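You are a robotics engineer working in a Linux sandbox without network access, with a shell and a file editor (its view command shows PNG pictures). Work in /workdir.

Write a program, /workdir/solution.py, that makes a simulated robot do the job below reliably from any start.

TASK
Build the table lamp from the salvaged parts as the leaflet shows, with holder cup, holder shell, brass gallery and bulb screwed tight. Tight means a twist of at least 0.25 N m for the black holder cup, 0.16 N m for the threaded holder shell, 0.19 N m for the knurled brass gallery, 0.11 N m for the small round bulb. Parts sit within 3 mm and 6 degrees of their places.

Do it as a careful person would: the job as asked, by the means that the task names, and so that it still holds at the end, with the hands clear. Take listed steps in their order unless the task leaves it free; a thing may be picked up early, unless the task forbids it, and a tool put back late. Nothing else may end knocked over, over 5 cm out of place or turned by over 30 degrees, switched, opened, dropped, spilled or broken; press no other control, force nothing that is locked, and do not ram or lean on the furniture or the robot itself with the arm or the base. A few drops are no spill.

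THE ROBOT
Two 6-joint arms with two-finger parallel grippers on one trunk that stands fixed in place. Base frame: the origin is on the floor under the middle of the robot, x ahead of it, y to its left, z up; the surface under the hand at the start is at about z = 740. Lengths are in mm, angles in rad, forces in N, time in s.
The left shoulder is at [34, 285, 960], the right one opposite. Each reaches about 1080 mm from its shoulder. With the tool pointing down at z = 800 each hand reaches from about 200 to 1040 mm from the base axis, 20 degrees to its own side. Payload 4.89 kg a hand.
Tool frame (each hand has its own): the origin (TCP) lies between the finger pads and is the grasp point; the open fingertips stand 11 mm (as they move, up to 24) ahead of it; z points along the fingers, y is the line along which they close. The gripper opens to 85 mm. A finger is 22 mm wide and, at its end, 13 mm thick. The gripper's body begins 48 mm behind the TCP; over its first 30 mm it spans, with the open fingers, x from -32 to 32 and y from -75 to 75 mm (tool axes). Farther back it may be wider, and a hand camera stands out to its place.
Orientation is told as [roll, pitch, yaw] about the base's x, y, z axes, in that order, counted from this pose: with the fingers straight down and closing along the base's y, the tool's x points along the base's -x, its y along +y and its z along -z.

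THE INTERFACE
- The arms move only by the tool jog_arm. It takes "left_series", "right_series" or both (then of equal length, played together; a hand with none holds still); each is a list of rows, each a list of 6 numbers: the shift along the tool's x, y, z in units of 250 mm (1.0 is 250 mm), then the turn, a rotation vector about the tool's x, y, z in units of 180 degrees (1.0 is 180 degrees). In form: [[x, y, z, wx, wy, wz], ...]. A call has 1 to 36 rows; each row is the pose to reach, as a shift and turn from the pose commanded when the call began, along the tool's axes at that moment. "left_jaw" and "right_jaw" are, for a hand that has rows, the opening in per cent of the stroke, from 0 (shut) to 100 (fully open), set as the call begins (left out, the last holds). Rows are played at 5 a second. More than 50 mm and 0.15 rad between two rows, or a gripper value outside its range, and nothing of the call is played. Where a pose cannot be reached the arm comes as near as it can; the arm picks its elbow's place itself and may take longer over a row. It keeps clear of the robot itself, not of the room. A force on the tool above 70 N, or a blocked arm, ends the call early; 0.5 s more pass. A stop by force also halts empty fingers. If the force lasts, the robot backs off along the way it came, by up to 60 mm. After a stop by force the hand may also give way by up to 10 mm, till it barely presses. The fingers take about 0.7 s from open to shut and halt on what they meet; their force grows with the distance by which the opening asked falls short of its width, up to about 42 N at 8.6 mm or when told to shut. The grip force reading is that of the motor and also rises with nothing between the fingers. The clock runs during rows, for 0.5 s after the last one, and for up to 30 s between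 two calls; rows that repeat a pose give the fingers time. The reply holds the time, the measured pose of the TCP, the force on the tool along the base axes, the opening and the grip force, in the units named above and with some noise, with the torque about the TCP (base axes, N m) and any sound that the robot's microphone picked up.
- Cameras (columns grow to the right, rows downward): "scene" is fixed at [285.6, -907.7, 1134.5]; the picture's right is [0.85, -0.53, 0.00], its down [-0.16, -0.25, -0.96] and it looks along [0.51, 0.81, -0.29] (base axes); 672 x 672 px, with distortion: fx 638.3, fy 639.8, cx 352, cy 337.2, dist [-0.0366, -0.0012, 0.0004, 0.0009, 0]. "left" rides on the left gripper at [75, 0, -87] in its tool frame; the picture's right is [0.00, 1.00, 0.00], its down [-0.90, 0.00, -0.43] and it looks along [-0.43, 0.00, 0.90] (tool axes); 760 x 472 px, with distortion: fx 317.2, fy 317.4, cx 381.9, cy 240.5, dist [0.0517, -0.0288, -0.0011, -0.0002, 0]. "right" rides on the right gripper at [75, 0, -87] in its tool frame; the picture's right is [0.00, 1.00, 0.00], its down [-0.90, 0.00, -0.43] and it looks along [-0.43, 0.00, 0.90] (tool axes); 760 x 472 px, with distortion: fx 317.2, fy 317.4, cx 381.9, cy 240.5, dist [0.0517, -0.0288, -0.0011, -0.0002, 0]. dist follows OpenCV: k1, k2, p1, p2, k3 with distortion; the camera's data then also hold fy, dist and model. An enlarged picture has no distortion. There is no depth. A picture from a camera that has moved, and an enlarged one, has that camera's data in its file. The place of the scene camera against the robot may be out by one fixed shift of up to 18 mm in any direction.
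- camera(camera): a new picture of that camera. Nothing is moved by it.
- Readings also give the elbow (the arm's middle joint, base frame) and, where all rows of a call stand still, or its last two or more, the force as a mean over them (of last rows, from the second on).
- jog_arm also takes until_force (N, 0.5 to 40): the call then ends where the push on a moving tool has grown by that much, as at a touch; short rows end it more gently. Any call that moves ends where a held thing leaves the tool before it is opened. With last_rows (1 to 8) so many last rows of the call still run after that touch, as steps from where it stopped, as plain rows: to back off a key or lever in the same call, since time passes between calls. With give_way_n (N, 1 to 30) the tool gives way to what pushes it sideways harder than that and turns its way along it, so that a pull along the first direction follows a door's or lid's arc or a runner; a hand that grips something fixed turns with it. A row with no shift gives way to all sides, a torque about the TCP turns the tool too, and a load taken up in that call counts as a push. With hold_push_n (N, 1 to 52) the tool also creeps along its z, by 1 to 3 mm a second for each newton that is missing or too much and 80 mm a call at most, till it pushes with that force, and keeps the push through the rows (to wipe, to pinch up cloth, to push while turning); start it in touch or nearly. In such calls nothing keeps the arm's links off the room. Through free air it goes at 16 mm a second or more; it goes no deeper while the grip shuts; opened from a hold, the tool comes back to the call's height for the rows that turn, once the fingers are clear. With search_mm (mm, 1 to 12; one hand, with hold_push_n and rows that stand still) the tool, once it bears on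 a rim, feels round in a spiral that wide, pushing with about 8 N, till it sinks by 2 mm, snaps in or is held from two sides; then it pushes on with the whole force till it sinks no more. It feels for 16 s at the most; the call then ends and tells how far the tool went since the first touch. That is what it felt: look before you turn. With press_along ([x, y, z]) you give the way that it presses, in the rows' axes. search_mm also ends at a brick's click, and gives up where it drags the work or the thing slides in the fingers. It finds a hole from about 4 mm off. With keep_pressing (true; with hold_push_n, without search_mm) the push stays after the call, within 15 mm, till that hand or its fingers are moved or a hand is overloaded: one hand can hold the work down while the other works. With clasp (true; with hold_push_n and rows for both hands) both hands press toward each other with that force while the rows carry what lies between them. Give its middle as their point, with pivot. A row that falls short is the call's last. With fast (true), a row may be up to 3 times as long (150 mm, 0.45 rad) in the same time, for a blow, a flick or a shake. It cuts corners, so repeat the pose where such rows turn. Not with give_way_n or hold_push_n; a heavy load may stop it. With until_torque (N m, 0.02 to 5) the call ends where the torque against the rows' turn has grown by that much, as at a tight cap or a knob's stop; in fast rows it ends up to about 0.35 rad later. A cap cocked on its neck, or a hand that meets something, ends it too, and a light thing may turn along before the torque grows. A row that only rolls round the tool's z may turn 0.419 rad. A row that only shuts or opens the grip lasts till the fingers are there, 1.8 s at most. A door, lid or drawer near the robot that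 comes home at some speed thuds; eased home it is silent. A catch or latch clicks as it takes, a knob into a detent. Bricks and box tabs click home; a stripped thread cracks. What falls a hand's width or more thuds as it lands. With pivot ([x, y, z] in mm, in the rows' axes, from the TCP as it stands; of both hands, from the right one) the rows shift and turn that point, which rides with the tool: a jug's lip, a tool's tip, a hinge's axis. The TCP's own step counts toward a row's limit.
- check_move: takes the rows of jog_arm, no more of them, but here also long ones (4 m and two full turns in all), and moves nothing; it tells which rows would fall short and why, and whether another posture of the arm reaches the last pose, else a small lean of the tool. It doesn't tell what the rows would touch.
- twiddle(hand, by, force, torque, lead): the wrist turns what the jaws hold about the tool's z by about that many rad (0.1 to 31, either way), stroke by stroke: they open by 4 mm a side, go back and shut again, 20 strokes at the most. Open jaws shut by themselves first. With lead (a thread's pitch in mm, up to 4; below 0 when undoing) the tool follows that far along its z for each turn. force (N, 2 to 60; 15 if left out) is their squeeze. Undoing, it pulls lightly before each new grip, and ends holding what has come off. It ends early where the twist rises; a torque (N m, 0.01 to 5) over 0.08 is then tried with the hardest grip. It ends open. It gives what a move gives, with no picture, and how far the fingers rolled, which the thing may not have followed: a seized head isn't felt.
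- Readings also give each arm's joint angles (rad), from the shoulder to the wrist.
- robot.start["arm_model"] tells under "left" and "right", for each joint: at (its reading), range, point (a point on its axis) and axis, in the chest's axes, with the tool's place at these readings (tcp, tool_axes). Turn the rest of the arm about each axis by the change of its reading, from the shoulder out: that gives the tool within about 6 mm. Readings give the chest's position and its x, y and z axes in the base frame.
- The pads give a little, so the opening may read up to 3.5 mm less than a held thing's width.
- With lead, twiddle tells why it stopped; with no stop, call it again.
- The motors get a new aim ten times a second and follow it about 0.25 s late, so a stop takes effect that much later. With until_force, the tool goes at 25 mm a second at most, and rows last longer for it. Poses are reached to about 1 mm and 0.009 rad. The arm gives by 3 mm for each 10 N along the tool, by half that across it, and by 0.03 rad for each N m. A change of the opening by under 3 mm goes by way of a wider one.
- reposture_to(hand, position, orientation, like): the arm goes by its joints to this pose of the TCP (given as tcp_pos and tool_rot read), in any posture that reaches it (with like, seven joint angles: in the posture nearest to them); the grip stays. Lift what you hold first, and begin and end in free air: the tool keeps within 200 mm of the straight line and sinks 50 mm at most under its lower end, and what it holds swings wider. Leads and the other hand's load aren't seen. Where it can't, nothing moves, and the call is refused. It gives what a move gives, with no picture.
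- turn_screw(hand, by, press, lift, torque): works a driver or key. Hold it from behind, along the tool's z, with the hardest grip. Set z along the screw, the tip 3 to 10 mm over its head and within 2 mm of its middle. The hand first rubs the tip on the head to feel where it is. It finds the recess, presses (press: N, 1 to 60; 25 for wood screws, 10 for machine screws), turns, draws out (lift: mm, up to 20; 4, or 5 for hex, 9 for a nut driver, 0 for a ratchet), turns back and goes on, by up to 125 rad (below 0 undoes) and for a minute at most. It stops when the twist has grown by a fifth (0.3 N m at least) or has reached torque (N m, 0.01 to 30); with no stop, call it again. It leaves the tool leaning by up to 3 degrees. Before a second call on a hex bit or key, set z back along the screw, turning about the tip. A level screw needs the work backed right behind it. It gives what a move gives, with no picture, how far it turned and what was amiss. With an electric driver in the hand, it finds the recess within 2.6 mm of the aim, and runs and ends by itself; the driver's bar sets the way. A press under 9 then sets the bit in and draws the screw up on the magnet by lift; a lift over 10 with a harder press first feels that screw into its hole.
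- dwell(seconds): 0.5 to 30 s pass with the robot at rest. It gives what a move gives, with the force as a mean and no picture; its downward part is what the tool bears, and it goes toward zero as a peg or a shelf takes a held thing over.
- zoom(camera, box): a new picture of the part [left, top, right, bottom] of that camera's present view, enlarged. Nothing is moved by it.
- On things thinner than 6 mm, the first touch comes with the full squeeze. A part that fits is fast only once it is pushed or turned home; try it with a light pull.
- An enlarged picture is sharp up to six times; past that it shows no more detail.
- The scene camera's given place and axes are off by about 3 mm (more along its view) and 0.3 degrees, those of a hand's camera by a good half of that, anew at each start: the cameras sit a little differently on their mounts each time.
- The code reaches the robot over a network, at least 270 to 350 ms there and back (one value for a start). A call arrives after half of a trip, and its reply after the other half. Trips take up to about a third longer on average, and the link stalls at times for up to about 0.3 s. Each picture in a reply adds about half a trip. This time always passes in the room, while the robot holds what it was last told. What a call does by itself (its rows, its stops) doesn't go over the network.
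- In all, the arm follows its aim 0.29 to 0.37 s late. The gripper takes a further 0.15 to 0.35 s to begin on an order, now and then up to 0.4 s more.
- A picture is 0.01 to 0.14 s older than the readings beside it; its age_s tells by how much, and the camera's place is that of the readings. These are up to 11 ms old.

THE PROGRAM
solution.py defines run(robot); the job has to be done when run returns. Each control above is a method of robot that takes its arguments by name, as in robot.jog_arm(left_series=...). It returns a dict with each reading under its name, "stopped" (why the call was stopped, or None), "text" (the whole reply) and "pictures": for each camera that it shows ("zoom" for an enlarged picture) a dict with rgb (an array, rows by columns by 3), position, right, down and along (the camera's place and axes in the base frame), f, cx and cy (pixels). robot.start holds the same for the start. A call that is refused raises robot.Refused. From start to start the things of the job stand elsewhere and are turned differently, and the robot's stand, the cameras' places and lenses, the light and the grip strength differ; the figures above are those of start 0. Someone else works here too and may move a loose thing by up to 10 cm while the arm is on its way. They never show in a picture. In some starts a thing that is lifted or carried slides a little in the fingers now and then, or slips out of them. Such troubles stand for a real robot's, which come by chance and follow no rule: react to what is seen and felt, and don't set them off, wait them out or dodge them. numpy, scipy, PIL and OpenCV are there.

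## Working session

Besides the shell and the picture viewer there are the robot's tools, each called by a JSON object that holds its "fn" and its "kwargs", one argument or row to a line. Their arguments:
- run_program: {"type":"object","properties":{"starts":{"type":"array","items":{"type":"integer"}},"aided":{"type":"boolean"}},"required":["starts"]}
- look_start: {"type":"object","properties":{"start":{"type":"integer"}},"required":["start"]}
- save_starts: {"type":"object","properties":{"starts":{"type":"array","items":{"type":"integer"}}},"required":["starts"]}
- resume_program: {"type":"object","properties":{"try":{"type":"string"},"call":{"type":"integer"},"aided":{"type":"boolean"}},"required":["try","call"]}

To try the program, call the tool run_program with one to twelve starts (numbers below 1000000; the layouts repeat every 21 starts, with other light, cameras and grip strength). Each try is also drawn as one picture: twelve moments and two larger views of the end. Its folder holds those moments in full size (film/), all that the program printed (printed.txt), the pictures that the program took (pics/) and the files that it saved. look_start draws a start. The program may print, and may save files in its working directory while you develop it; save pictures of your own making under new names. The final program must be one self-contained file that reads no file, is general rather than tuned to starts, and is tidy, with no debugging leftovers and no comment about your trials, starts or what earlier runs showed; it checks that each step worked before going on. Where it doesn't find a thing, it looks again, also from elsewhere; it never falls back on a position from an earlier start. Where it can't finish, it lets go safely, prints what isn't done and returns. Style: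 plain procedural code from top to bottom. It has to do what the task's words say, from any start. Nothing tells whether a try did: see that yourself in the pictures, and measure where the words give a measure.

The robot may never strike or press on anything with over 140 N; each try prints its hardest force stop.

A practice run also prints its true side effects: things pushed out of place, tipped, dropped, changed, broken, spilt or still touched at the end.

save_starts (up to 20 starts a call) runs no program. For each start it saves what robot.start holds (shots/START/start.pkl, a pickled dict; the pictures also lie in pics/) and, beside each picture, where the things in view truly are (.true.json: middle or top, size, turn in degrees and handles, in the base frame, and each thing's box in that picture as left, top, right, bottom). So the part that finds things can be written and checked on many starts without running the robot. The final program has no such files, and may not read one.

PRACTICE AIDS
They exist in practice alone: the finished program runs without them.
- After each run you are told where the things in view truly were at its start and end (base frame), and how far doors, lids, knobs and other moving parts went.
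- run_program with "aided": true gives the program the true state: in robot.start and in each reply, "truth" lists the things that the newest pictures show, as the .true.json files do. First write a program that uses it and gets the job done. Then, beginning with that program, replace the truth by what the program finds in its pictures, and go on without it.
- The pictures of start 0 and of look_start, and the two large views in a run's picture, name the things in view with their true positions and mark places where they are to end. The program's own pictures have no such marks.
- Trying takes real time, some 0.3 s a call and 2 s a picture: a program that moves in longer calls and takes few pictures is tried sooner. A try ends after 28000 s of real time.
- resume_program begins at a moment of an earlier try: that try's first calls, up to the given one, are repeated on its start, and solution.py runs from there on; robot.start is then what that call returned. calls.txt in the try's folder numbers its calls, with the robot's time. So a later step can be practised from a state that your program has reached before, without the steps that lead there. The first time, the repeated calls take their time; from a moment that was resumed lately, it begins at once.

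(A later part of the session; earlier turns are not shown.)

{"fn": "run_program", "kwargs": {
  "starts": [26,28,35,36,37,38,39,40,41,8,9,12],
  "aided": true
}}

```text
start 26: the program ran to its end; ended at 1056 s after 532 calls; force stops 0; side effects: none; picture: runs/014_start26/film.png
truly, at the start (base frame, mm): cast iron lamp base middle [854.0, 57.0, 816.0], turned -10.0 degrees; brass foot cup middle [851.0, 322.0, 746.0], turned 125.0 degrees; turned oak barrel middle [841.0, -173.0, 752.0], turned -110.0 degrees; brown reel insulator middle [634.0, 414.0, 754.0], turned -46.0 degrees; white porcelain disc middle [667.0, -149.0, 747.0], turned 23.0 degrees; green glazed ball middle [738.0, 71.0, 754.0], turned 90.0 degrees; brass neck sleeve middle [692.0, 324.0, 747.0], turned 124.0 degrees; porcelain holder insert middle [597.0, -18.0, 753.0], turned 64.0 degrees; cream glass shade middle [709.0, -308.0, 780.0], turned -50.0 degrees; black holder cup middle [916.0, -78.0, 754.0], turned -162.0 degrees; threaded holder shell middle [675.0, 146.0, 759.0], turned -170.0 degrees; knurled brass gallery middle [818.0, -93.0, 748.0], turned 13.0 degrees; small round bulb middle [693.0, 253.0, 776.0], turned 27.0 degrees
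truly, at the end (base frame, mm): cast iron lamp base middle [703.0, -36.0, 816.0], turned -16.0 degrees; brass foot cup middle [703.0, -39.0, 768.0], turned 120.0 degrees; turned oak barrel middle [702.0, -39.0, 786.0], turned -114.0 degrees; brown reel insulator middle [703.0, -39.0, 812.0], turned -50.0 degrees; white porcelain disc middle [703.0, -39.0, 833.0], turned 17.0 degrees; green glazed ball middle [702.0, -39.0, 854.0], turned 85.0 degrees; brass neck sleeve middle [703.0, -39.0, 875.0], turned 132.0 degrees; cream glass shade middle [704.0, -39.0, 969.0], turned -50.0 degrees; black holder cup middle [703.0, -38.0, 896.0], turned 157.0 degrees; threaded holder shell middle [703.0, -38.0, 923.0], turned 176.0 degrees; knurled brass gallery middle [703.0, -38.0, 927.0], turned -178.0 degrees; small round bulb middle [703.0, -38.0, 957.0], turned 23.0 degrees
MB 199 built 12 sim 1055 real 1569

start 28: the program ran to its end; ended at 1005 s after 504 calls; force stops 0; side effects: none; picture: runs/014_start28/film.png
truly, at the start (base frame, mm): cast iron lamp base middle [856.0, 96.0, 816.0], turned -77.0 degrees; brass foot cup middle [749.0, 244.0, 746.0], turned -141.0 degrees; turned oak barrel middle [704.0, -227.0, 752.0], turned -141.0 degrees; brown reel insulator middle [892.0, 435.0, 754.0], turned -87.0 degrees; white porcelain disc middle [1024.0, 24.0, 747.0], turned -51.0 degrees; green glazed ball middle [1025.0, -69.0, 754.0], turned -136.0 degrees; brass neck sleeve middle [729.0, -43.0, 747.0], turned 51.0 degrees; porcelain holder insert middle [861.0, -229.0, 753.0], turned 80.0 degrees; cream glass shade middle [928.0, -85.0, 780.0], turned -22.0 degrees; black holder cup middle [793.0, -308.0, 754.0], turned -20.0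 degrees; threaded holder shell middle [735.0, 363.0, 759.0], turned 22.0 degrees; knurled brass gallery middle [790.0, -177.0, 748.0], turned -4.0 degrees; small round bulb middle [927.0, 258.0, 776.0], turned -118.0 degrees
truly, at the end (base frame, mm): cast iron lamp base middle [823.0, 102.0, 816.0], turned -78.0 degrees; brass foot cup middle [822.0, 102.0, 768.0], turned -141.0 degrees; turned oak barrel middle [821.0, 102.0, 786.0], turned 159.0 degrees; brown reel insulator middle [821.0, 101.0, 812.0], turned -87.0 degrees; white porcelain disc middle [822.0, 101.0, 833.0], turned -50.0 degrees; green glazed ball middle [821.0, 101.0, 854.0], turned -136.0 degrees; brass neck sleeve middle [821.0, 101.0, 875.0], turned 51.0 degrees; cream glass shade middle [822.0, 101.0, 969.0], turned -42.0 degrees; black holder cup middle [821.0, 101.0, 896.0], turned -107.0 degrees; threaded holder shell middle [821.0, 101.0, 923.0], turned 8.0 degrees; knurled brass gallery middle [821.0, 101.0, 927.0], turned 163.0 degrees; small round bulb middle [821.0, 101.0, 957.0], turned -124.0 degrees
MB 165 built 12 sim 1005 real 1543

start 35: the program ran to its end; ended at 1063 s after 538 calls; force stops 0; side effects: none; picture: runs/014_start35/film.png
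truly, at the start (base frame, mm): cast iron lamp base middle [757.0, -26.0, 816.0], turned -176.0 degrees; brass foot cup middle [703.0, 227.0, 746.0], turned 62.0 degrees; turned oak barrel middle [777.0, -193.0, 752.0], turned -90.0 degrees; brown reel insulator middle [607.0, 28.0, 754.0], turned -56.0 degrees; white porcelain disc middle [909.0, 2.0, 747.0], turned -98.0 degrees; green glazed ball middle [819.0, 312.0, 754.0], turned 16.0 degrees; brass neck sleeve middle [756.0, 82.0, 747.0], turned -63.0 degrees; porcelain holder insert middle [637.0, -396.0, 753.0], turned 131.0 degrees; cream glass shade middle [898.0, -134.0, 780.0], turned 42.0 degrees; black holder cup middle [642.0, -98.0, 754.0], turned -121.0 degrees; threaded holder shell middle [623.0, 174.0, 759.0], turned -95.0 degrees; knurled brass gallery middle [688.0, -246.0, 748.0], turned -48.0 degrees; small round bulb middle [739.0, 341.0, 776.0], turned -103.0 degrees; wooden bulb stand middle [880.0, 140.0, 751.0], turned -90.0 degrees
truly, at the end (base frame, mm): cast iron lamp base middle [757.0, -25.0, 816.0], turned -176.0 degrees; brass foot cup middle [756.0, -24.0, 768.0], turned -66.0 degrees; turned oak barrel middle [757.0, -23.0, 786.0], turned -91.0 degrees; brown reel insulator middle [757.0, -23.0, 812.0], turned -57.0 degrees; white porcelain disc middle [757.0, -23.0, 833.0], turned -99.0 degrees; green glazed ball middle [757.0, -23.0, 854.0], turned 16.0 degrees; brass neck sleeve middle [756.0, -23.0, 875.0], turned -62.0 degrees; cream glass shade middle [757.0, -23.0, 969.0], turned 43.0 degrees; black holder cup middle [757.0, -23.0, 896.0], turned -149.0 degrees; threaded holder shell middle [757.0, -23.0, 923.0], turned -99.0 degrees; knurled brass gallery middle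 [757.0, -23.0, 927.0], turned 123.0 degrees; small round bulb middle [757.0, -23.0, 957.0], turned -101.0 degrees
Trying again: the foot cup slipped out of the fingers
MB 230 built 12 sim 1063 real 1692

start 36: the program ran to its end; ended at 945 s after 494 calls; force stops 0; side effects: none; picture: runs/014_start36/film.png
truly, at the start (base frame, mm): cast iron lamp base middle [721.0, -15.0, 816.0], turned 93.0 degrees; brass foot cup middle [771.0, 132.0, 746.0], turned 11.0 degrees; turned oak barrel middle [939.0, -145.0, 752.0], turned -13.0 degrees; brown reel insulator middle [694.0, 357.0, 754.0], turned 162.0 degrees; white porcelain disc middle [909.0, -55.0, 747.0], turned 108.0 degrees; green glazed ball middle [852.0, 81.0, 754.0], turned -32.0 degrees; brass neck sleeve middle [872.0, 210.0, 747.0], turned -170.0 degrees; porcelain holder insert middle [721.0, -266.0, 753.0], turned -48.0 degrees; cream glass shade middle [919.0, -265.0, 780.0], turned 100.0 degrees; black holder cup middle [835.0, -38.0, 754.0], turned -55.0 degrees; threaded holder shell middle [734.0, 220.0, 759.0], turned -40.0 degrees; knurled brass gallery middle [808.0, -341.0, 748.0], turned 134.0 degrees; small round bulb middle [858.0, 153.0, 776.0], turned 78.0 degrees
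truly, at the end (base frame, mm): cast iron lamp base middle [721.0, -16.0, 816.0], turned 93.0 degrees; brass foot cup middle [723.0, -15.0, 768.0], turned 14.0 degrees; turned oak barrel middle [723.0, -16.0, 786.0], turned -14.0 degrees; brown reel insulator middle [724.0, -16.0, 812.0], turned 161.0 degrees; white porcelain disc middle [723.0, -15.0, 833.0], turned 108.0 degrees; green glazed ball middle [723.0, -15.0, 854.0], turned -31.0 degrees; brass neck sleeve middle [723.0, -15.0, 875.0], turned -173.0 degrees; cream glass shade middle [724.0, -15.0, 969.0], turned 103.0 degrees; black holder cup middle [723.0, -15.0, 896.0], turned -92.0 degrees; threaded holder shell middle [723.0, -15.0, 923.0], turned -51.0 degrees; knurled brass gallery middle [723.0, -15.0, 927.0], turned -51.0 degrees; small round bulb middle [723.0, -15.0, 957.0], turned 77.0 degrees
MB 184 built 12 sim 944 real 1476

start 37: the program ran to its end; ended at 1046 s after 549 calls; force stops 0; side effects: none; picture: runs/014_start37/film.png
truly, at the start (base frame, mm): cast iron lamp base middle [881.0, -97.0, 816.0], turned 33.0 degrees; brass foot cup middle [871.0, 288.0, 746.0], turned -91.0 degrees; turned oak barrel middle [795.0, -427.0, 752.0], turned -175.0 degrees; brown reel insulator middle [746.0, 68.0, 754.0], turned -58.0 degrees; white porcelain disc middle [791.0, -310.0, 747.0], turned -8.0 degrees; green glazed ball middle [808.0, 181.0, 754.0], turned 63.0 degrees; brass neck sleeve middle [931.0, 223.0, 747.0], turned 155.0 degrees; porcelain holder insert middle [1091.0, -368.0, 753.0], turned 161.0 degrees; cream glass shade middle [854.0, -537.0, 780.0], turned 43.0 degrees; black holder cup middle [738.0, -65.0, 754.0], turned -86.0 degrees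; threaded holder shell middle [733.0, 253.0, 759.0], turned -66.0 degrees; knurled brass gallery middle [970.0, -256.0, 748.0], turned -90.0 degrees; small round bulb middle [982.0, 134.0, 776.0], turned 139.0 degrees
truly, at the end (base frame, mm): cast iron lamp base middle [839.0, -140.0, 816.0], turned 39.0 degrees; brass foot cup middle [840.0, -142.0, 768.0], turned -81.0 degrees; turned oak barrel middle [840.0, -141.0, 786.0], turned -106.0 degrees; brown reel insulator middle [841.0, -142.0, 812.0], turned -57.0 degrees; white porcelain disc middle [841.0, -141.0, 833.0], turned -8.0 degrees; green glazed ball middle [841.0, -141.0, 854.0], turned 63.0 degrees; brass neck sleeve middle [840.0, -142.0, 875.0], turned 165.0 degrees; cream glass shade middle [840.0, -141.0, 969.0], turned 43.0 degrees; black holder cup middle [840.0, -141.0, 896.0], turned -108.0 degrees; threaded holder shell middle [840.0, -141.0, 923.0], turned -69.0 degrees; knurled brass gallery middle [840.0, -141.0, 927.0], turned 85.0 degrees; small round bulb middle [840.0, -141.0, 957.0], turned 141.0 degrees
Trying again: row 1 steps farther than a row can; nothing moved
MB 178 built 12 sim 1046 real 1546

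start 38: the program ran to its end; ended at 893 s after 454 calls; force stops 0; side effects: none; picture: runs/014_start38/film.png
truly, at the start (base frame, mm): cast iron lamp base middle [766.0, -179.0, 816.0], turned -43.0 degrees; brass foot cup middle [711.0, 278.0, 746.0], turned -14.0 degrees; turned oak barrel middle [664.0, -388.0, 752.0], turned -62.0 degrees; brown reel insulator middle [776.0, 4.0, 754.0], turned 47.0 degrees; white porcelain disc middle [1037.0, -355.0, 747.0], turned 168.0 degrees; green glazed ball middle [678.0, 97.0, 754.0], turned 35.0 degrees; brass neck sleeve middle [804.0, 154.0, 747.0], turned -58.0 degrees; porcelain holder insert middle [727.0, -311.0, 753.0], turned -80.0 degrees; cream glass shade middle [869.0, -342.0, 780.0], turned 0.0 degrees; black holder cup middle [924.0, -218.0, 754.0], turned 128.0 degrees; threaded holder shell middle [864.0, 338.0, 759.0], turned 122.0 degrees; knurled brass gallery middle [740.0, -433.0, 748.0], turned -173.0 degrees; small round bulb middle [937.0, 68.0, 776.0], turned -144.0 degrees; wooden bulb stand middle [895.0, 51.0, 751.0], turned -65.0 degrees
truly, at the end (base frame, mm): cast iron lamp base middle [766.0, -178.0, 816.0], turned -43.0 degrees; brass foot cup middle [764.0, -180.0, 768.0], turned -14.0 degrees; turned oak barrel middle [765.0, -180.0, 786.0], turned -73.0 degrees; brown reel insulator middle [765.0, -180.0, 812.0], turned 46.0 degrees; white porcelain disc middle [764.0, -180.0, 833.0], turned 166.0 degrees; green glazed ball middle [765.0, -180.0, 854.0], turned 40.0 degrees; brass neck sleeve middle [765.0, -180.0, 875.0], turned -22.0 degrees; cream glass shade middle [764.0, -180.0, 969.0], turned 0.0 degrees; black holder cup middle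 [765.0, -180.0, 896.0], turned 81.0 degrees; threaded holder shell middle [765.0, -180.0, 923.0], turned 133.0 degrees; knurled brass gallery middle [765.0, -180.0, 927.0], turned -2.0 degrees; small round bulb middle [765.0, -180.0, 957.0], turned -157.0 degrees
MB 213 built 12 sim 893 real 1450

start 39: the program ran to its end; ended at 914 s after 466 calls; force stops 0; side effects: none; picture: runs/014_start39/film.png
truly, at the start (base frame, mm): cast iron lamp base middle [795.0, -144.0, 816.0], turned -128.0 degrees; brass foot cup middle [741.0, 38.0, 746.0], turned -141.0 degrees; turned oak barrel middle [839.0, -299.0, 752.0], turned -154.0 degrees; brown reel insulator middle [834.0, 162.0, 754.0], turned -19.0 degrees; white porcelain disc middle [781.0, -445.0, 747.0], turned -44.0 degrees; green glazed ball middle [888.0, 4.0, 754.0], turned 168.0 degrees; brass neck sleeve middle [838.0, 10.0, 747.0], turned 175.0 degrees; porcelain holder insert middle [741.0, -510.0, 753.0], turned -96.0 degrees; cream glass shade middle [966.0, -426.0, 780.0], turned 80.0 degrees; black holder cup middle [716.0, -303.0, 754.0], turned -109.0 degrees; threaded holder shell middle [780.0, 278.0, 759.0], turned 84.0 degrees; knurled brass gallery middle [868.0, -417.0, 748.0], turned -126.0 degrees; small round bulb middle [1029.0, -107.0, 776.0], turned -80.0 degrees
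truly, at the end (base frame, mm): cast iron lamp base middle [795.0, -144.0, 816.0], turned -129.0 degrees; brass foot cup middle [794.0, -142.0, 768.0], turned -142.0 degrees; turned oak barrel middle [794.0, -142.0, 786.0], turned -154.0 degrees; brown reel insulator middle [794.0, -143.0, 812.0], turned 2.0 degrees; white porcelain disc middle [793.0, -144.0, 833.0], turned -44.0 degrees; green glazed ball middle [794.0, -143.0, 854.0], turned 157.0 degrees; brass neck sleeve middle [793.0, -143.0, 875.0], turned 179.0 degrees; cream glass shade middle [794.0, -143.0, 969.0], turned 80.0 degrees; black holder cup middle [794.0, -143.0, 896.0], turned -143.0 degrees; threaded holder shell middle [794.0, -143.0, 923.0], turned 73.0 degrees; knurled brass gallery middle [794.0, -143.0, 927.0], turned 39.0 degrees; small round bulb middle [794.0, -143.0, 957.0], turned -82.0 degrees
MB 192 built 12 sim 914 real 1462

start 40: the program ran to its end; ended at 1006 s after 511 calls; force stops 0; side effects: none; picture: runs/014_start40/film.png
truly, at the start (base frame, mm): cast iron lamp base middle [696.0, -45.0, 816.0], turned 3.0 degrees; brass foot cup middle [674.0, -245.0, 746.0], turned -108.0 degrees; turned oak barrel middle [947.0, -57.0, 752.0], turned 127.0 degrees; brown reel insulator middle [870.0, -68.0, 754.0], turned -73.0 degrees; white porcelain disc middle [749.0, -462.0, 747.0], turned 10.0 degrees; green glazed ball middle [805.0, 71.0, 754.0], turned 157.0 degrees; brass neck sleeve middle [991.0, 140.0, 747.0], turned -83.0 degrees; porcelain holder insert middle [737.0, -173.0, 753.0], turned -50.0 degrees; cream glass shade middle [885.0, -174.0, 780.0], turned 80.0 degrees; black holder cup middle [864.0, -265.0, 754.0], turned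 -91.0 degrees; threaded holder shell middle [862.0, 228.0, 759.0], turned 102.0 degrees; knurled brass gallery middle [780.0, -335.0, 748.0], turned 109.0 degrees; small round bulb middle [701.0, 71.0, 776.0], turned 155.0 degrees
truly, at the end (base frame, mm): cast iron lamp base middle [696.0, -42.0, 816.0], turned 1.0 degrees; brass foot cup middle [696.0, -43.0, 768.0], turned -115.0 degrees; turned oak barrel middle [696.0, -43.0, 786.0], turned 134.0 degrees; brown reel insulator middle [695.0, -43.0, 812.0], turned -75.0 degrees; white porcelain disc middle [696.0, -44.0, 833.0], turned 8.0 degrees; green glazed ball middle [697.0, -44.0, 854.0], turned 155.0 degrees; brass neck sleeve middle [696.0, -43.0, 875.0], turned -84.0 degrees; cream glass shade middle [696.0, -43.0, 969.0], turned 80.0 degrees; black holder cup middle [696.0, -44.0, 896.0], turned -135.0 degrees; threaded holder shell middle [696.0, -44.0, 923.0], turned 89.0 degrees; knurled brass gallery middle [696.0, -44.0, 927.0], turned -91.0 degrees; small round bulb middle [696.0, -44.0, 957.0], turned 144.0 degrees
MB 173 built 12 sim 1006 real 1521

start 41: the program ran to its end; ended at 1125 s after 548 calls; force stops 0; side effects: none; picture: runs/014_start41/film.png
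truly, at the start (base frame, mm): cast iron lamp base middle [702.0, -142.0, 816.0], turned -176.0 degrees; brass foot cup middle [589.0, 44.0, 746.0], turned -138.0 degrees; turned oak barrel middle [751.0, -331.0, 752.0], turned -145.0 degrees; brown reel insulator middle [747.0, 153.0, 754.0], turned -53.0 degrees; white porcelain disc middle [671.0, 50.0, 747.0], turned -25.0 degrees; green glazed ball middle [867.0, -50.0, 754.0], turned -148.0 degrees; brass neck sleeve middle [573.0, 230.0, 747.0], turned -52.0 degrees; porcelain holder insert middle [845.0, -260.0, 753.0], turned -19.0 degrees; cream glass shade middle [872.0, -132.0, 780.0], turned 104.0 degrees; black holder cup middle [589.0, -199.0, 754.0], turned -78.0 degrees; threaded holder shell middle [801.0, 246.0, 759.0], turned -67.0 degrees; knurled brass gallery middle [866.0, -335.0, 748.0], turned 78.0 degrees; small round bulb middle [778.0, -26.0, 776.0], turned 88.0 degrees; wooden bulb stand middle [830.0, 90.0, 751.0], turned -90.0 degrees
truly, at the end (base frame, mm): cast iron lamp base middle [702.0, -142.0, 816.0], turned -176.0 degrees; brass foot cup middle [703.0, -140.0, 768.0], turned -138.0 degrees; turned oak barrel middle [703.0, -139.0, 786.0], turned -145.0 degrees; brown reel insulator middle [702.0, -140.0, 812.0], turned -132.0 degrees; white porcelain disc middle [702.0, -140.0, 833.0], turned -25.0 degrees; green glazed ball middle [702.0, -139.0, 854.0], turned -147.0 degrees; brass neck sleeve middle [703.0, -140.0, 875.0], turned -51.0 degrees; cream glass shade middle [702.0, -141.0, 969.0], turned 105.0 degrees; black holder cup middle [702.0, -140.0, 896.0], turned -111.0 degrees; threaded holder shell middle [702.0, -140.0, 923.0], turned -78.0 degrees; knurled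 brass gallery middle [702.0, -140.0, 927.0], turned -116.0 degrees; small round bulb middle [702.0, -140.0, 957.0], turned 79.0 degrees
Trying again: the reel slipped out of the fingers
Trying again: the reel slipped out of the fingers
MB 174 built 12 sim 1125 real 1743

start 8: the program ran to its end; ended at 849 s after 425 calls; force stops 0; side effects: none; picture: runs/014_start8/film.png
truly, at the start (base frame, mm): cast iron lamp base middle [761.0, -30.0, 816.0], turned 4.0 degrees; brass foot cup middle [735.0, 292.0, 746.0], turned -49.0 degrees; turned oak barrel middle [704.0, -155.0, 752.0], turned 94.0 degrees; brown reel insulator middle [923.0, 282.0, 754.0], turned 96.0 degrees; white porcelain disc middle [616.0, 85.0, 747.0], turned -29.0 degrees; green glazed ball middle [650.0, -4.0, 754.0], turned -68.0 degrees; brass neck sleeve middle [938.0, 23.0, 747.0], turned -177.0 degrees; porcelain holder insert middle [618.0, -243.0, 753.0], turned 59.0 degrees; cream glass shade middle [790.0, -181.0, 780.0], turned -122.0 degrees; black holder cup middle [882.0, -88.0, 754.0], turned -85.0 degrees; threaded holder shell middle [783.0, 97.0, 759.0], turned -122.0 degrees; knurled brass gallery middle [639.0, -398.0, 748.0], turned -82.0 degrees; small round bulb middle [944.0, 186.0, 776.0], turned 134.0 degrees
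truly, at the end (base frame, mm): cast iron lamp base middle [761.0, -30.0, 816.0], turned 4.0 degrees; brass foot cup middle [762.0, -32.0, 768.0], turned -67.0 degrees; turned oak barrel middle [762.0, -33.0, 786.0], turned 105.0 degrees; brown reel insulator middle [761.0, -32.0, 812.0], turned 96.0 degrees; white porcelain disc middle [762.0, -32.0, 833.0], turned -22.0 degrees; green glazed ball middle [761.0, -32.0, 854.0], turned -69.0 degrees; brass neck sleeve middle [762.0, -32.0, 875.0], turned -167.0 degrees; porcelain holder insert middle [633.0, -296.0, 755.0], turned -4.0 degrees; cream glass shade middle [790.0, -181.0, 780.0], turned -122.0 degrees; black holder cup middle [761.0, -32.0, 896.0], turned -112.0 degrees; threaded holder shell middle [783.0, 97.0, 759.0], turned -122.0 degrees; knurled brass gallery middle [639.0, -398.0, 748.0], turned -82.0 degrees; small round bulb middle [944.0, 186.0, 776.0], turned 134.0 degrees
Trying again: the insert slipped out of the fingers
Stopped: too many tries with the insert. Not done: insert, shell, gallery, bulb, shade.
MB 164 built 7 sim 849 real 1116

start 9: the program ran to its end; ended at 944 s after 466 calls; force stops 0; side effects: none; picture: runs/014_start9/film.png
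truly, at the start (base frame, mm): cast iron lamp base middle [695.0, 155.0, 816.0], turned -173.0 degrees; brass foot cup middle [847.0, 1.0, 746.0], turned 176.0 degrees; turned oak barrel middle [713.0, -237.0, 752.0], turned -164.0 degrees; brown reel insulator middle [696.0, 317.0, 754.0], turned -119.0 degrees; white porcelain disc middle [684.0, -351.0, 747.0], turned -23.0 degrees; green glazed ball middle [567.0, 106.0, 754.0], turned 16.0 degrees; brass neck sleeve middle [657.0, -30.0, 747.0], turned 93.0 degrees; porcelain holder insert middle [565.0, -6.0, 753.0], turned -32.0 degrees; cream glass shade middle [611.0, -172.0, 780.0], turned 21.0 degrees; black holder cup middle [866.0, 88.0, 754.0], turned 142.0 degrees; threaded holder shell middle [800.0, 436.0, 759.0], turned -93.0 degrees; knurled brass gallery middle [760.0, -137.0, 748.0], turned 12.0 degrees; small round bulb middle [605.0, 276.0, 776.0], turned 167.0 degrees
truly, at the end (base frame, mm): cast iron lamp base middle [695.0, 155.0, 816.0], turned -173.0 degrees; brass foot cup middle [694.0, 157.0, 768.0], turned -172.0 degrees; turned oak barrel middle [695.0, 157.0, 786.0], turned -173.0 degrees; brown reel insulator middle [694.0, 157.0, 812.0], turned -79.0 degrees; white porcelain disc middle [695.0, 157.0, 833.0], turned -23.0 degrees; green glazed ball middle [695.0, 157.0, 854.0], turned 16.0 degrees; brass neck sleeve middle [694.0, 157.0, 875.0], turned 93.0 degrees; cream glass shade middle [694.0, 157.0, 969.0], turned 21.0 degrees; black holder cup middle [695.0, 157.0, 896.0], turned 108.0 degrees; threaded holder shell middle [695.0, 157.0, 923.0], turned -106.0 degrees; knurled brass gallery middle [695.0, 157.0, 927.0], turned 174.0 degrees; small round bulb middle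 [695.0, 157.0, 957.0], turned 160.0 degrees
MB 179 built 12 sim 944 real 1435

start 12: the program ran to its end; ended at 954 s after 464 calls; force stops 0; side effects: none; picture: runs/014_start12/film.png
truly, at the start (base frame, mm): cast iron lamp base middle [750.0, -246.0, 816.0], turned -96.0 degrees; brass foot cup middle [974.0, 221.0, 746.0], turned -167.0 degrees; turned oak barrel middle [896.0, -503.0, 752.0], turned 45.0 degrees; brown reel insulator middle [710.0, 343.0, 754.0], turned 19.0 degrees; white porcelain disc middle [938.0, -370.0, 747.0], turned 46.0 degrees; green glazed ball middle [739.0, 99.0, 754.0], turned 119.0 degrees; brass neck sleeve middle [813.0, 132.0, 747.0], turned -81.0 degrees; porcelain holder insert middle [916.0, -196.0, 753.0], turned 17.0 degrees; cream glass shade middle [879.0, -30.0, 780.0], turned 16.0 degrees; black holder cup middle [698.0, -3.0, 754.0], turned -134.0 degrees; threaded holder shell middle [804.0, 226.0, 759.0], turned -17.0 degrees; knurled brass gallery middle [698.0, -392.0, 748.0], turned -171.0 degrees; small round bulb middle [725.0, -86.0, 776.0], turned 94.0 degrees; wooden bulb stand middle [930.0, 90.0, 751.0], turned -90.0 degrees
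truly, at the end (base frame, mm): cast iron lamp base middle [750.0, -245.0, 816.0], turned -97.0 degrees; brass foot cup middle [749.0, -245.0, 768.0], turned -78.0 degrees; turned oak barrel middle [748.0, -245.0, 786.0], turned 43.0 degrees; brown reel insulator middle [748.0, -246.0, 812.0], turned 98.0 degrees; white porcelain disc middle [748.0, -245.0, 833.0], turned 44.0 degrees; green glazed ball middle [749.0, -245.0, 854.0], turned 113.0 degrees; brass neck sleeve middle [749.0, -245.0, 875.0], turned -92.0 degrees; cream glass shade middle [748.0, -246.0, 969.0], turned 20.0 degrees; black holder cup middle [748.0, -245.0, 896.0], turned -171.0 degrees; threaded holder shell middle [748.0, -245.0, 923.0], turned -31.0 degrees; knurled brass gallery middle [748.0, -245.0, 927.0], turned -6.0 degrees; small round bulb middle [748.0, -245.0, 957.0], turned 89.0 degrees
MB 228 built 12 sim 954 real 1461
```

```bash
cd /workdir/runs; grep -h "EXC" 014_*/log.txt | cut -c1-200
```

```text
 117.5    EXC RuntimeError('the foot cup slipped out of the fingers') 
 915.0    EXC Refused('row 1 steps farther than a row can; nothing moved') Traceback (most recent call last):
 198.4    EXC RuntimeError('the reel slipped out of the fingers') 
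 285.6    EXC RuntimeError('the reel slipped out of the fingers') 
 572.9    EXC RuntimeError('the insert slipped out of the fingers') 
```

```bash
cd /workdir && ls && ls src dev runs | head -100 && wc -l src/*.py && cat build.sh
```

```text
build.sh
data
dev
mont.py
pics
runs
shots
solution.py
src
src_v1
start0
truth.py
dev:
ana1.py
ana2.py
ana3.py
colstat.py
e1.py
e2.py
e3.py
e4.py
e5.py
e6.py
e7.py
e8.py
instr.py
lib0.py
meas.py
prof.py
prof2.py
t1.py
t10.py
t11.py
t12.py
t13.py
t14.py
t15.py
t2.py
t3.py
t4.py
t5.py
t6.py
t7.py
t8.py
t9.py
tv.py

runs:
001_start0
004_start0
005_start1
006_start0
007_start0
008_start0
009_start0
010_start0
011_start0
011_start12
011_start14
011_start16
011_start17
011_start18
011_start2
011_start3
011_start4
011_start5
011_start7
011_start9
012_start0
012_start3
013_start1
013_start10
013_start11
013_start12
013_start13
013_start2
013_start4
013_start6
013_start8
013_start9
014_start12
014_start26
014_start28
014_start35
014_start36
014_start37
014_start38
014_start39
014_start40
014_start41
014_start8
014_start9

src:
a_parts.py
b_vision.py
c_find.py
d_kin.py
e_plan.py
f_move.py
g_task.py
   81 src/a_parts.py
  189 src/b_vision.py
   72 src/c_find.py
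   71 src/d_kin.py
  139 src/e_plan.py
  136 src/f_move.py
  326 src/g_task.py
 1014 total
#!/bin/sh
# usage: build.sh [extra files...]  (no argument: the plain program)
cd /workdir; cat src/[a-z]_*.py "$@" > solution.py; python3 -m pyflakes solution.py 2>/dev/null; python3 -c "import ast;ast.parse(open('solution.py').read())"; wc -l solution.py
```

```bash
cd /workdir && cat src/a_parts.py src/b_vision.py
```

```text
"""Builds the table lamp: finds the parts with the hand cameras, threads them on in the leaflet's
order, screws cup, shell, gallery and bulb tight and sets the shade on top.

Lengths are in mm. A pose is [x, y, z, azimuth, tilt], the angles in degrees; with a tilt the
fingers lean toward the camera's side, so that the camera is on top.
"""
import cv2
import numpy as np
from scipy import ndimage
from scipy.spatial.distance import cdist
from scipy.spatial.transform import Rotation

TABLE = 740.0
HANDS = {"left": 1, "right": -1}


def arc(radius, height, half_width, half_height, first, last):
    angles = np.radians(np.linspace(first, last, 13))
    return list(zip(radius + half_width * np.cos(angles), height + half_height * np.sin(angles)))


# The parts in the leaflet's order. All are round; outline lists (radius, height) from the bottom up.
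# width: what the jaws read on it. tips: how far over its bottom the fingertips end, upright and tilted.
# tilts: the hand's tilts that clear the rod. entry, rest, seat: heights over the table at which its
# bottom meets the lamp, may be let go and is home. turns: the length of its thread.
# torque: the twist that makes it tight and the one to aim for, in N m.
PARTS = {
    "base": dict(colour="dark", outline=[(63.3, 0), (65, 4), (65, 8), (55, 13), (40, 17), (20, 21), (5, 22)],
                 width=9.6, tips=(112, 108), tilts=(0, 35, 50), seat=0),
    "foot cup": dict(colour="brass", outline=[(26.5, 0), (26.8, 1), (26.8, 9), (22, 10), (15, 11.5), (6.5, 12)],
                     width=52.8, tips=(1.5, 1.5), tilts=(50, 55), entry=152, seat=22),
    "barrel": dict(colour="oak", outline=[(14.5, 0), (17.3, 4), (19, 10), (19.3, 15.4), (17.6, 20), (14.7, 24)],
                   width=38.5, tips=(3, 3), tilts=(40, 50), entry=152, seat=34),
    "reel": dict(colour="brown", outline=[(22.5, 0), (24.6, 2), (25.3, 5), (25.1, 23.3), (25, 26), (22.5, 28)],
                 width=51.5, tips=(3, 3), tilts=(40, 50), entry=152, seat=58),
    "disc": dict(colour="white", outline=[(18, 0), (19.9, 1.5), (20, 12), (18, 14)],
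                 width=39.3, tips=(2, 2), tilts=(0, 35, 50), entry=152, seat=86),
    "ball": dict(colour="green", outline=arc(5.6, 14.4, 13.6, 13.1, -85, 85),
                 width=38.1, tips=(3, 3), tilts=(0, 35, 50), entry=152, seat=100),
    "sleeve": dict(colour="brass", outline=[(10, 0), (11, 1), (11, 13), (10, 14)],
                   width=22.0, tips=(2, 2), tilts=(0, 35, 50), entry=152, seat=128),
    "holder cup": dict(colour="dark", outline=[(11, 0), (17.9, 6.8), (20.4, 20.8), (17.2, 29)],
                       width=40.2, tips=(6, 5), tilts=(0, 35, 50), entry=152, rest=146, seat=142,
                       turns=4.0, torque=(0.25, 0.35)),
    "insert": dict(colour="porcelain", outline=[(14, 0), (15, 1), (15, 25), (14, 26)],
                   width=30.1, tips=(14, 14), tilts=(0, 35, 50), entry=171, rest=157, seat=152),
    "shell": dict(colour="dark", outline=[(20.2, 0), (22, 10), (22.9, 13.5), (20.6, 36), (19.2, 38.6)],
                  width=40.9, tips=(16, 15), tilts=(0, 35, 50), entry=178, rest=169, seat=164,
                  turns=3.0, torque=(0.16, 0.24)),
    "gallery": dict(colour="brass", outline=[(28.3, 0), (28.9, 9), (25, 16.6)],
                    width=57.4, tips=(2, 1.5), tilts=(0, 35, 50), entry=202, rest=185, seat=179,
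                    turns=2.5, torque=(0.19, 0.27)),
    "bulb": dict(colour="white", outline=arc(0, 49.9, 22.4, 22.6, -50, 85),
                 width=44.4, tips=(31, 31), tilts=(0, 35, 50), entry=202, rest=189, seat=181,
                 turns=2.0, torque=(0.11, 0.17)),
    "shade": dict(colour="cream", outline=[(28.8, 0), (29, 79.5)],
                  width=57.8, tips=(50, 48), tilts=(0, 35, 50), entry=253, seat=189),
}
ROD_TOP = 152
CONTRAST = np.array([[1, 1, 1], [6, -6, 0], [0, 6, -6]], np.float32).T
MOUNT_SPREAD = np.array([2, 2, 2, .004, .004, .004])


def radius(name):
    return max(r for r, _ in PARTS[name]["outline"])


def height(name):
    return max(z for _, z in PARTS[name]["outline"])


# What the program knows as it goes along.
robot = None
reading = {}       # the newest readings
mount_error = {hand: np.zeros(6) for hand in HANDS}   # each hand camera's shift and turn on its mount
table_tint = {}    # the table's colour in each hand camera
spots = {}         # the bottom's middle of the base and of each part that is still loose
built = []         # the parts that are on the lamp
turned = {}        # how many turns each threaded part has made
clutter = []       # other things on the table, as posts
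load = {}          # what is being carried: hand, name, tilt and its bottom's offset in the tool frame


# ---------------------------------------------------------------- pictures

def fingertip(gap):
    """How far the fingertips stand ahead of the TCP at this opening."""
    return 11 + 0.94 * (np.sqrt(57.2 ** 2 - (gap / 2 - 4.9) ** 2) - 43.1)


def camera_of(view, error=None):
    """Place and axes of a view's camera, corrected for how it sits on its mount."""
    error = mount_error[view["hand"]] if error is None else error
    axes = Rotation.from_rotvec(error[3:]).as_matrix() @ view["axes"]
    return view["place"] + error[:3] @ view["axes"], axes


def project(view, points, error=None):
    """Pixels of points in the base frame; those far outside the lens's field get -1000."""
    place, axes = camera_of(view, error)
    x, y, depth = np.moveaxis((points - place) @ axes.T, -1, 0)
    x, y = x / np.maximum(depth, 1), y / np.maximum(depth, 1)
    k1, k2, p1, p2, k3 = view["dist"]
    r2 = np.minimum(x * x + y * y, 3.0)
    gain = 1 + k1 * r2 + k2 * r2 ** 2 + k3 * r2 ** 3
    bent = np.stack([x * gain + 2 * p1 * x * y + p2 * (r2 + 2 * x * x),
                     y * gain + p1 * (r2 + 2 * y * y) + 2 * p2 * x * y], -1)
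    return np.where((r2 < 3.0)[..., None], bent * view["f"] + view["centre"], -1000.0)


def sample(image, pixels):
    pixels = np.asarray(pixels, np.float32)
    return cv2.remap(image, pixels[..., 0], pixels[..., 1], cv2.INTER_LINEAR, borderValue=0)


def colours(view, pixels):
    return sample(view["rgb"], pixels).astype(np.float32) / 64


def tints(view, pixels):
    """Brightness, red over green and green over blue, all as logarithms."""
    return np.log(colours(view, pixels) + 8) @ np.array([[1 / 3, 1, 0], [1 / 3, -1, 1], [1 / 3, 0, -1]], np.float32)


def in_sight(view, pixels):
    return sample(view["open"], pixels) == 255


def unblocked_pixels(view, tcp, axes, gap):
    """255 where the picture shows the room, 0 where it shows the hand's own gripper."""
    mask = np.full(view["rgb"].shape[:2], 255, np.uint8)
    tip = fingertip(gap)
    boxes = [((-60, 19), (-45, 45), (-80, -52))]
    for side in (-1, 1):
        boxes.append(((-12, 11), side * (gap / 2 + np.array([-0.7, 12])), (tip - 40, tip - 1)))
        boxes.append(((-16, 14), side * (gap / 2 + np.array([-2, 24])), (tip - 62, tip - 38)))
        boxes.append(((-18, 20), side * np.array([gap / 4 + 6, gap / 4 + 52]), (-62, tip - 53)))
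    place, camera_axes = camera_of(view)
    for box in boxes:
        corners = (tcp + np.array(np.meshgrid(*box)).reshape(3, -1).T @ axes.T - place) @ camera_axes.T
        pixels = corners[:, :2] / np.maximum(corners[:, 2:], 4) * view["f"] + view["centre"]
        cv2.fillConvexPoly(mask, cv2.convexHull(pixels.astype(np.int32)), 0)
    return mask


def make_view(hand, picture, tcp, axes, gap):
    """A picture, slightly smoothed, with its camera."""
    rgb = cv2.GaussianBlur(picture["rgb"].astype(np.uint16) * 64, (0, 0), 0.6)
    view = dict(hand=hand, rgb=rgb, place=np.array(picture["position"], float),
                axes=np.array([picture["right"], picture["down"], picture["along"]], float),
                f=np.array([picture["f"], picture.get("fy", picture["f"])]),
                centre=np.array([picture["cx"], picture["cy"]]) - 0.5, dist=picture.get("dist", np.zeros(5)))
    view["open"] = unblocked_pixels(view, tcp, axes, gap)
    return view


def ramp(value, low, high):
    return np.clip((value - low) / (high - low), 0, 1)


def likeness(colour, view, pixels):
    """How much these pixels look like a colour, from 0 to 1, judged against the table's tint."""
    light, red, yellow = np.moveaxis(tints(view, pixels) - table_tint[view["hand"]], -1, 0)
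    if colour == "brass":
        return ramp(yellow, .10, .26) * ramp(red - .45 * yellow, .07, .02)
    if colour == "oak":
        return ramp(red, .05, .17) * ramp(yellow, .03, .10) * ramp(red - .45 * yellow, 0, .03)
    if colour == "brown":
        return ramp(red, .02, .12) * ramp(yellow - .5 * red, .03, -.03) * ramp(light, -.1, -.3)
    if colour == "green":
        return ramp(red, -.06, -.2)
    if colour in ("white", "porcelain"):
        white = ramp(yellow + .1 * light, -.025, -.065) * ramp(light, -.4, -.2) * ramp(red, -.16, -.11)
        contacts = ramp(yellow + .3 * light, .05, .1) * ramp(yellow, .4, .3) * ramp(red - .45 * yellow, .05, .02)
        return white if colour == "white" else np.maximum(white, 0.6 * contacts)
    if colour == "dark":
        grey = ramp(light, -.25, -.6) * ramp(yellow, -.03, -.08)
        return np.maximum(grey, ramp(light, -.15, -1.2)) * ramp(abs(red + .06), .18, .12)
    if colour == "cream":
        return ramp(yellow, .02, .055) * ramp(yellow, .22, .16) * ramp(abs(red), .06, .04) * ramp(light, -.3, -.2)
    return ramp(abs(yellow), .06, .04) * ramp(abs(red), .045, .03) * ramp(abs(light + .1), .55, .45)


# ---------------------------------------------------------------- fitting outlines to pictures

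ROUND = np.radians(np.arange(0, 360, 5))
NORMALS = np.stack([np.cos(ROUND), np.sin(ROUND)], 1)
SURFACES = {name: np.array([(r * c, r * s, z) for r, z in part["outline"] for c, s in NORMALS])
            for name, part in PARTS.items()}


def edges(name, view, spot, reach):
    """Looks for the part's edge within reach (mm) of where its outline would be with its bottom at spot.

    For each direction in the picture it gives the outermost point of the part, the edge's pixel,
    whether that place can be seen, and how far the edge is to be trusted.
    """
    points = SURFACES[name]
    pixels = project(view, spot + points)
    outer = (pixels @ NORMALS.T).argmax(0)
    place, axes = camera_of(view)
    pixel_size = max((spot + points.mean(0) - place) @ axes[2], 1) / view["f"][0]
    step = max(0.1, pixel_size / 4)
    span, count = int(max(2.0, 2.5 * pixel_size) / step), int(reach / step) + 1
    offsets = np.arange(-count - span, count + span + 1) * step / pixel_size
    lines = pixels[outer, None] + NORMALS[:, None] * offsets[:, None]
    sums = ndimage.convolve1d(np.cumsum(likeness(PARTS[name]["colour"], view, lines), 1), [.5, .5, 0], 1)
    fall = (2 * sums[:, span:-span] - sums[:, :-2 * span] - sums[:, 2 * span:]) / span
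    change = ndimage.gaussian_filter1d(colours(view, lines) @ CONTRAST, 2.0, 1, order=1)
    clear = ndimage.minimum_filter1d(in_sight(view, lines), span + 1, 1)[:, span:-span]
    best = (ramp(fall, 0, 0.7) ** 2 * clear * np.linalg.norm(change, axis=2)[:, span:-span]).argmax(1)
    seen = clear[:, count] & (pixels.min() > -999)
    return dict(points=points[outer], pixels=pixels[outer] + NORMALS * offsets[best + span, None], size=pixel_size,
                seen=seen, trust=seen * ramp((fall * clear)[np.arange(len(best)), best], 0.1, 0.3))


def misfit(view, spot, edge, error=None):
    """Distances (mm) from the outline at spot to the edge that was found."""
    return ((project(view, spot + edge["points"], error) - edge["pixels"]) * NORMALS).sum(1) * edge["size"]


def solve_robustly(off, slope, trust, reach, stiffness, stretch):
    """The change of the unknowns that best cancels off, outliers aside, against springs on each unknown."""
    change = np.zeros(slope.shape[1])
    for scale in np.geomspace(reach, reach / 4, 6):
        weighted = slope.T * trust / (1 + ((off + slope @ change) / scale) ** 2)
        change = -np.linalg.solve(weighted @ slope + np.diag(stiffness), weighted @ off + stiffness * stretch)
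    return change


def fit_outline(name, views, guess, reach=8.0, springs=(0.05, 0.05, 1e6)):
    """Shifts the part from guess, against springs along x, y and z, till its outline lies on its edges.

    Gives its spot and the share of the outline that fits.
    """
    spot = np.array(guess, float)
    for reach in np.geomspace(reach, 2.0, 4):
        found = [(view, edges(name, view, spot, reach)) for view in views]
        off, *moved = [np.concatenate([misfit(view, spot + way, edge) for view, edge in found]) for way in (0, *np.eye(3))]
        slope, trust = (moved - off).T, np.concatenate([edge["trust"] for _, edge in found])
        change = solve_robustly(off, slope, trust, reach, np.array(springs), spot - guess)
        spot += change
    seen = sum(edge["seen"].sum() for _, edge in found)
    return spot, (trust / (1 + ((off + slope @ change) / 1.2) ** 4)).sum() / max(seen, 40)


def calibrate_cameras(views, found):
    """Finds how each hand's camera sits on its mount, so that all views agree on where things stand."""
    for reach in (9.0, 6.0, 3.0, 2.0, 2.0):
        offs, slopes, trusts = [], [], []
        for view in views:
            error, first = mount_error[view["hand"]], 6 * list(HANDS).index(view["hand"])
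            for k, (name, spot) in enumerate(found.items()):
                edge = edges(name, view, spot, reach)
                if edge["trust"].sum() < 25:
                    continue
                off = misfit(view, spot, edge)
                slope = np.zeros((len(off), 12 + 2 * len(found)))
                for axis, way in enumerate(np.diag(MOUNT_SPREAD)):
                    slope[:, first + axis] = misfit(view, spot, edge, error + way) - off
                for axis, way in enumerate(np.eye(3)[:2]):
                    slope[:, 12 + 2 * k + axis] = misfit(view, spot + way, edge) - off
                offs.append(off), slopes.append(slope), trusts.append(edge["trust"])
        stretch = np.concatenate([mount_error[hand] / MOUNT_SPREAD for hand in HANDS] + [np.zeros(2 * len(found))])
        stiffness = np.r_[np.full(12, 1.0), np.full(2 * len(found), 0.05)]
        change = solve_robustly(np.concatenate(offs), np.vstack(slopes), np.concatenate(trusts), reach, stiffness, stretch)
        for hand, part in zip(HANDS, change[:12].reshape(2, 6)):
            mount_error[hand] = mount_error[hand] + part * MOUNT_SPREAD
        for name, shift in zip(found, change[12:].reshape(-1, 2)):
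            found[name] = found[name] + np.r_[shift, 0]
```

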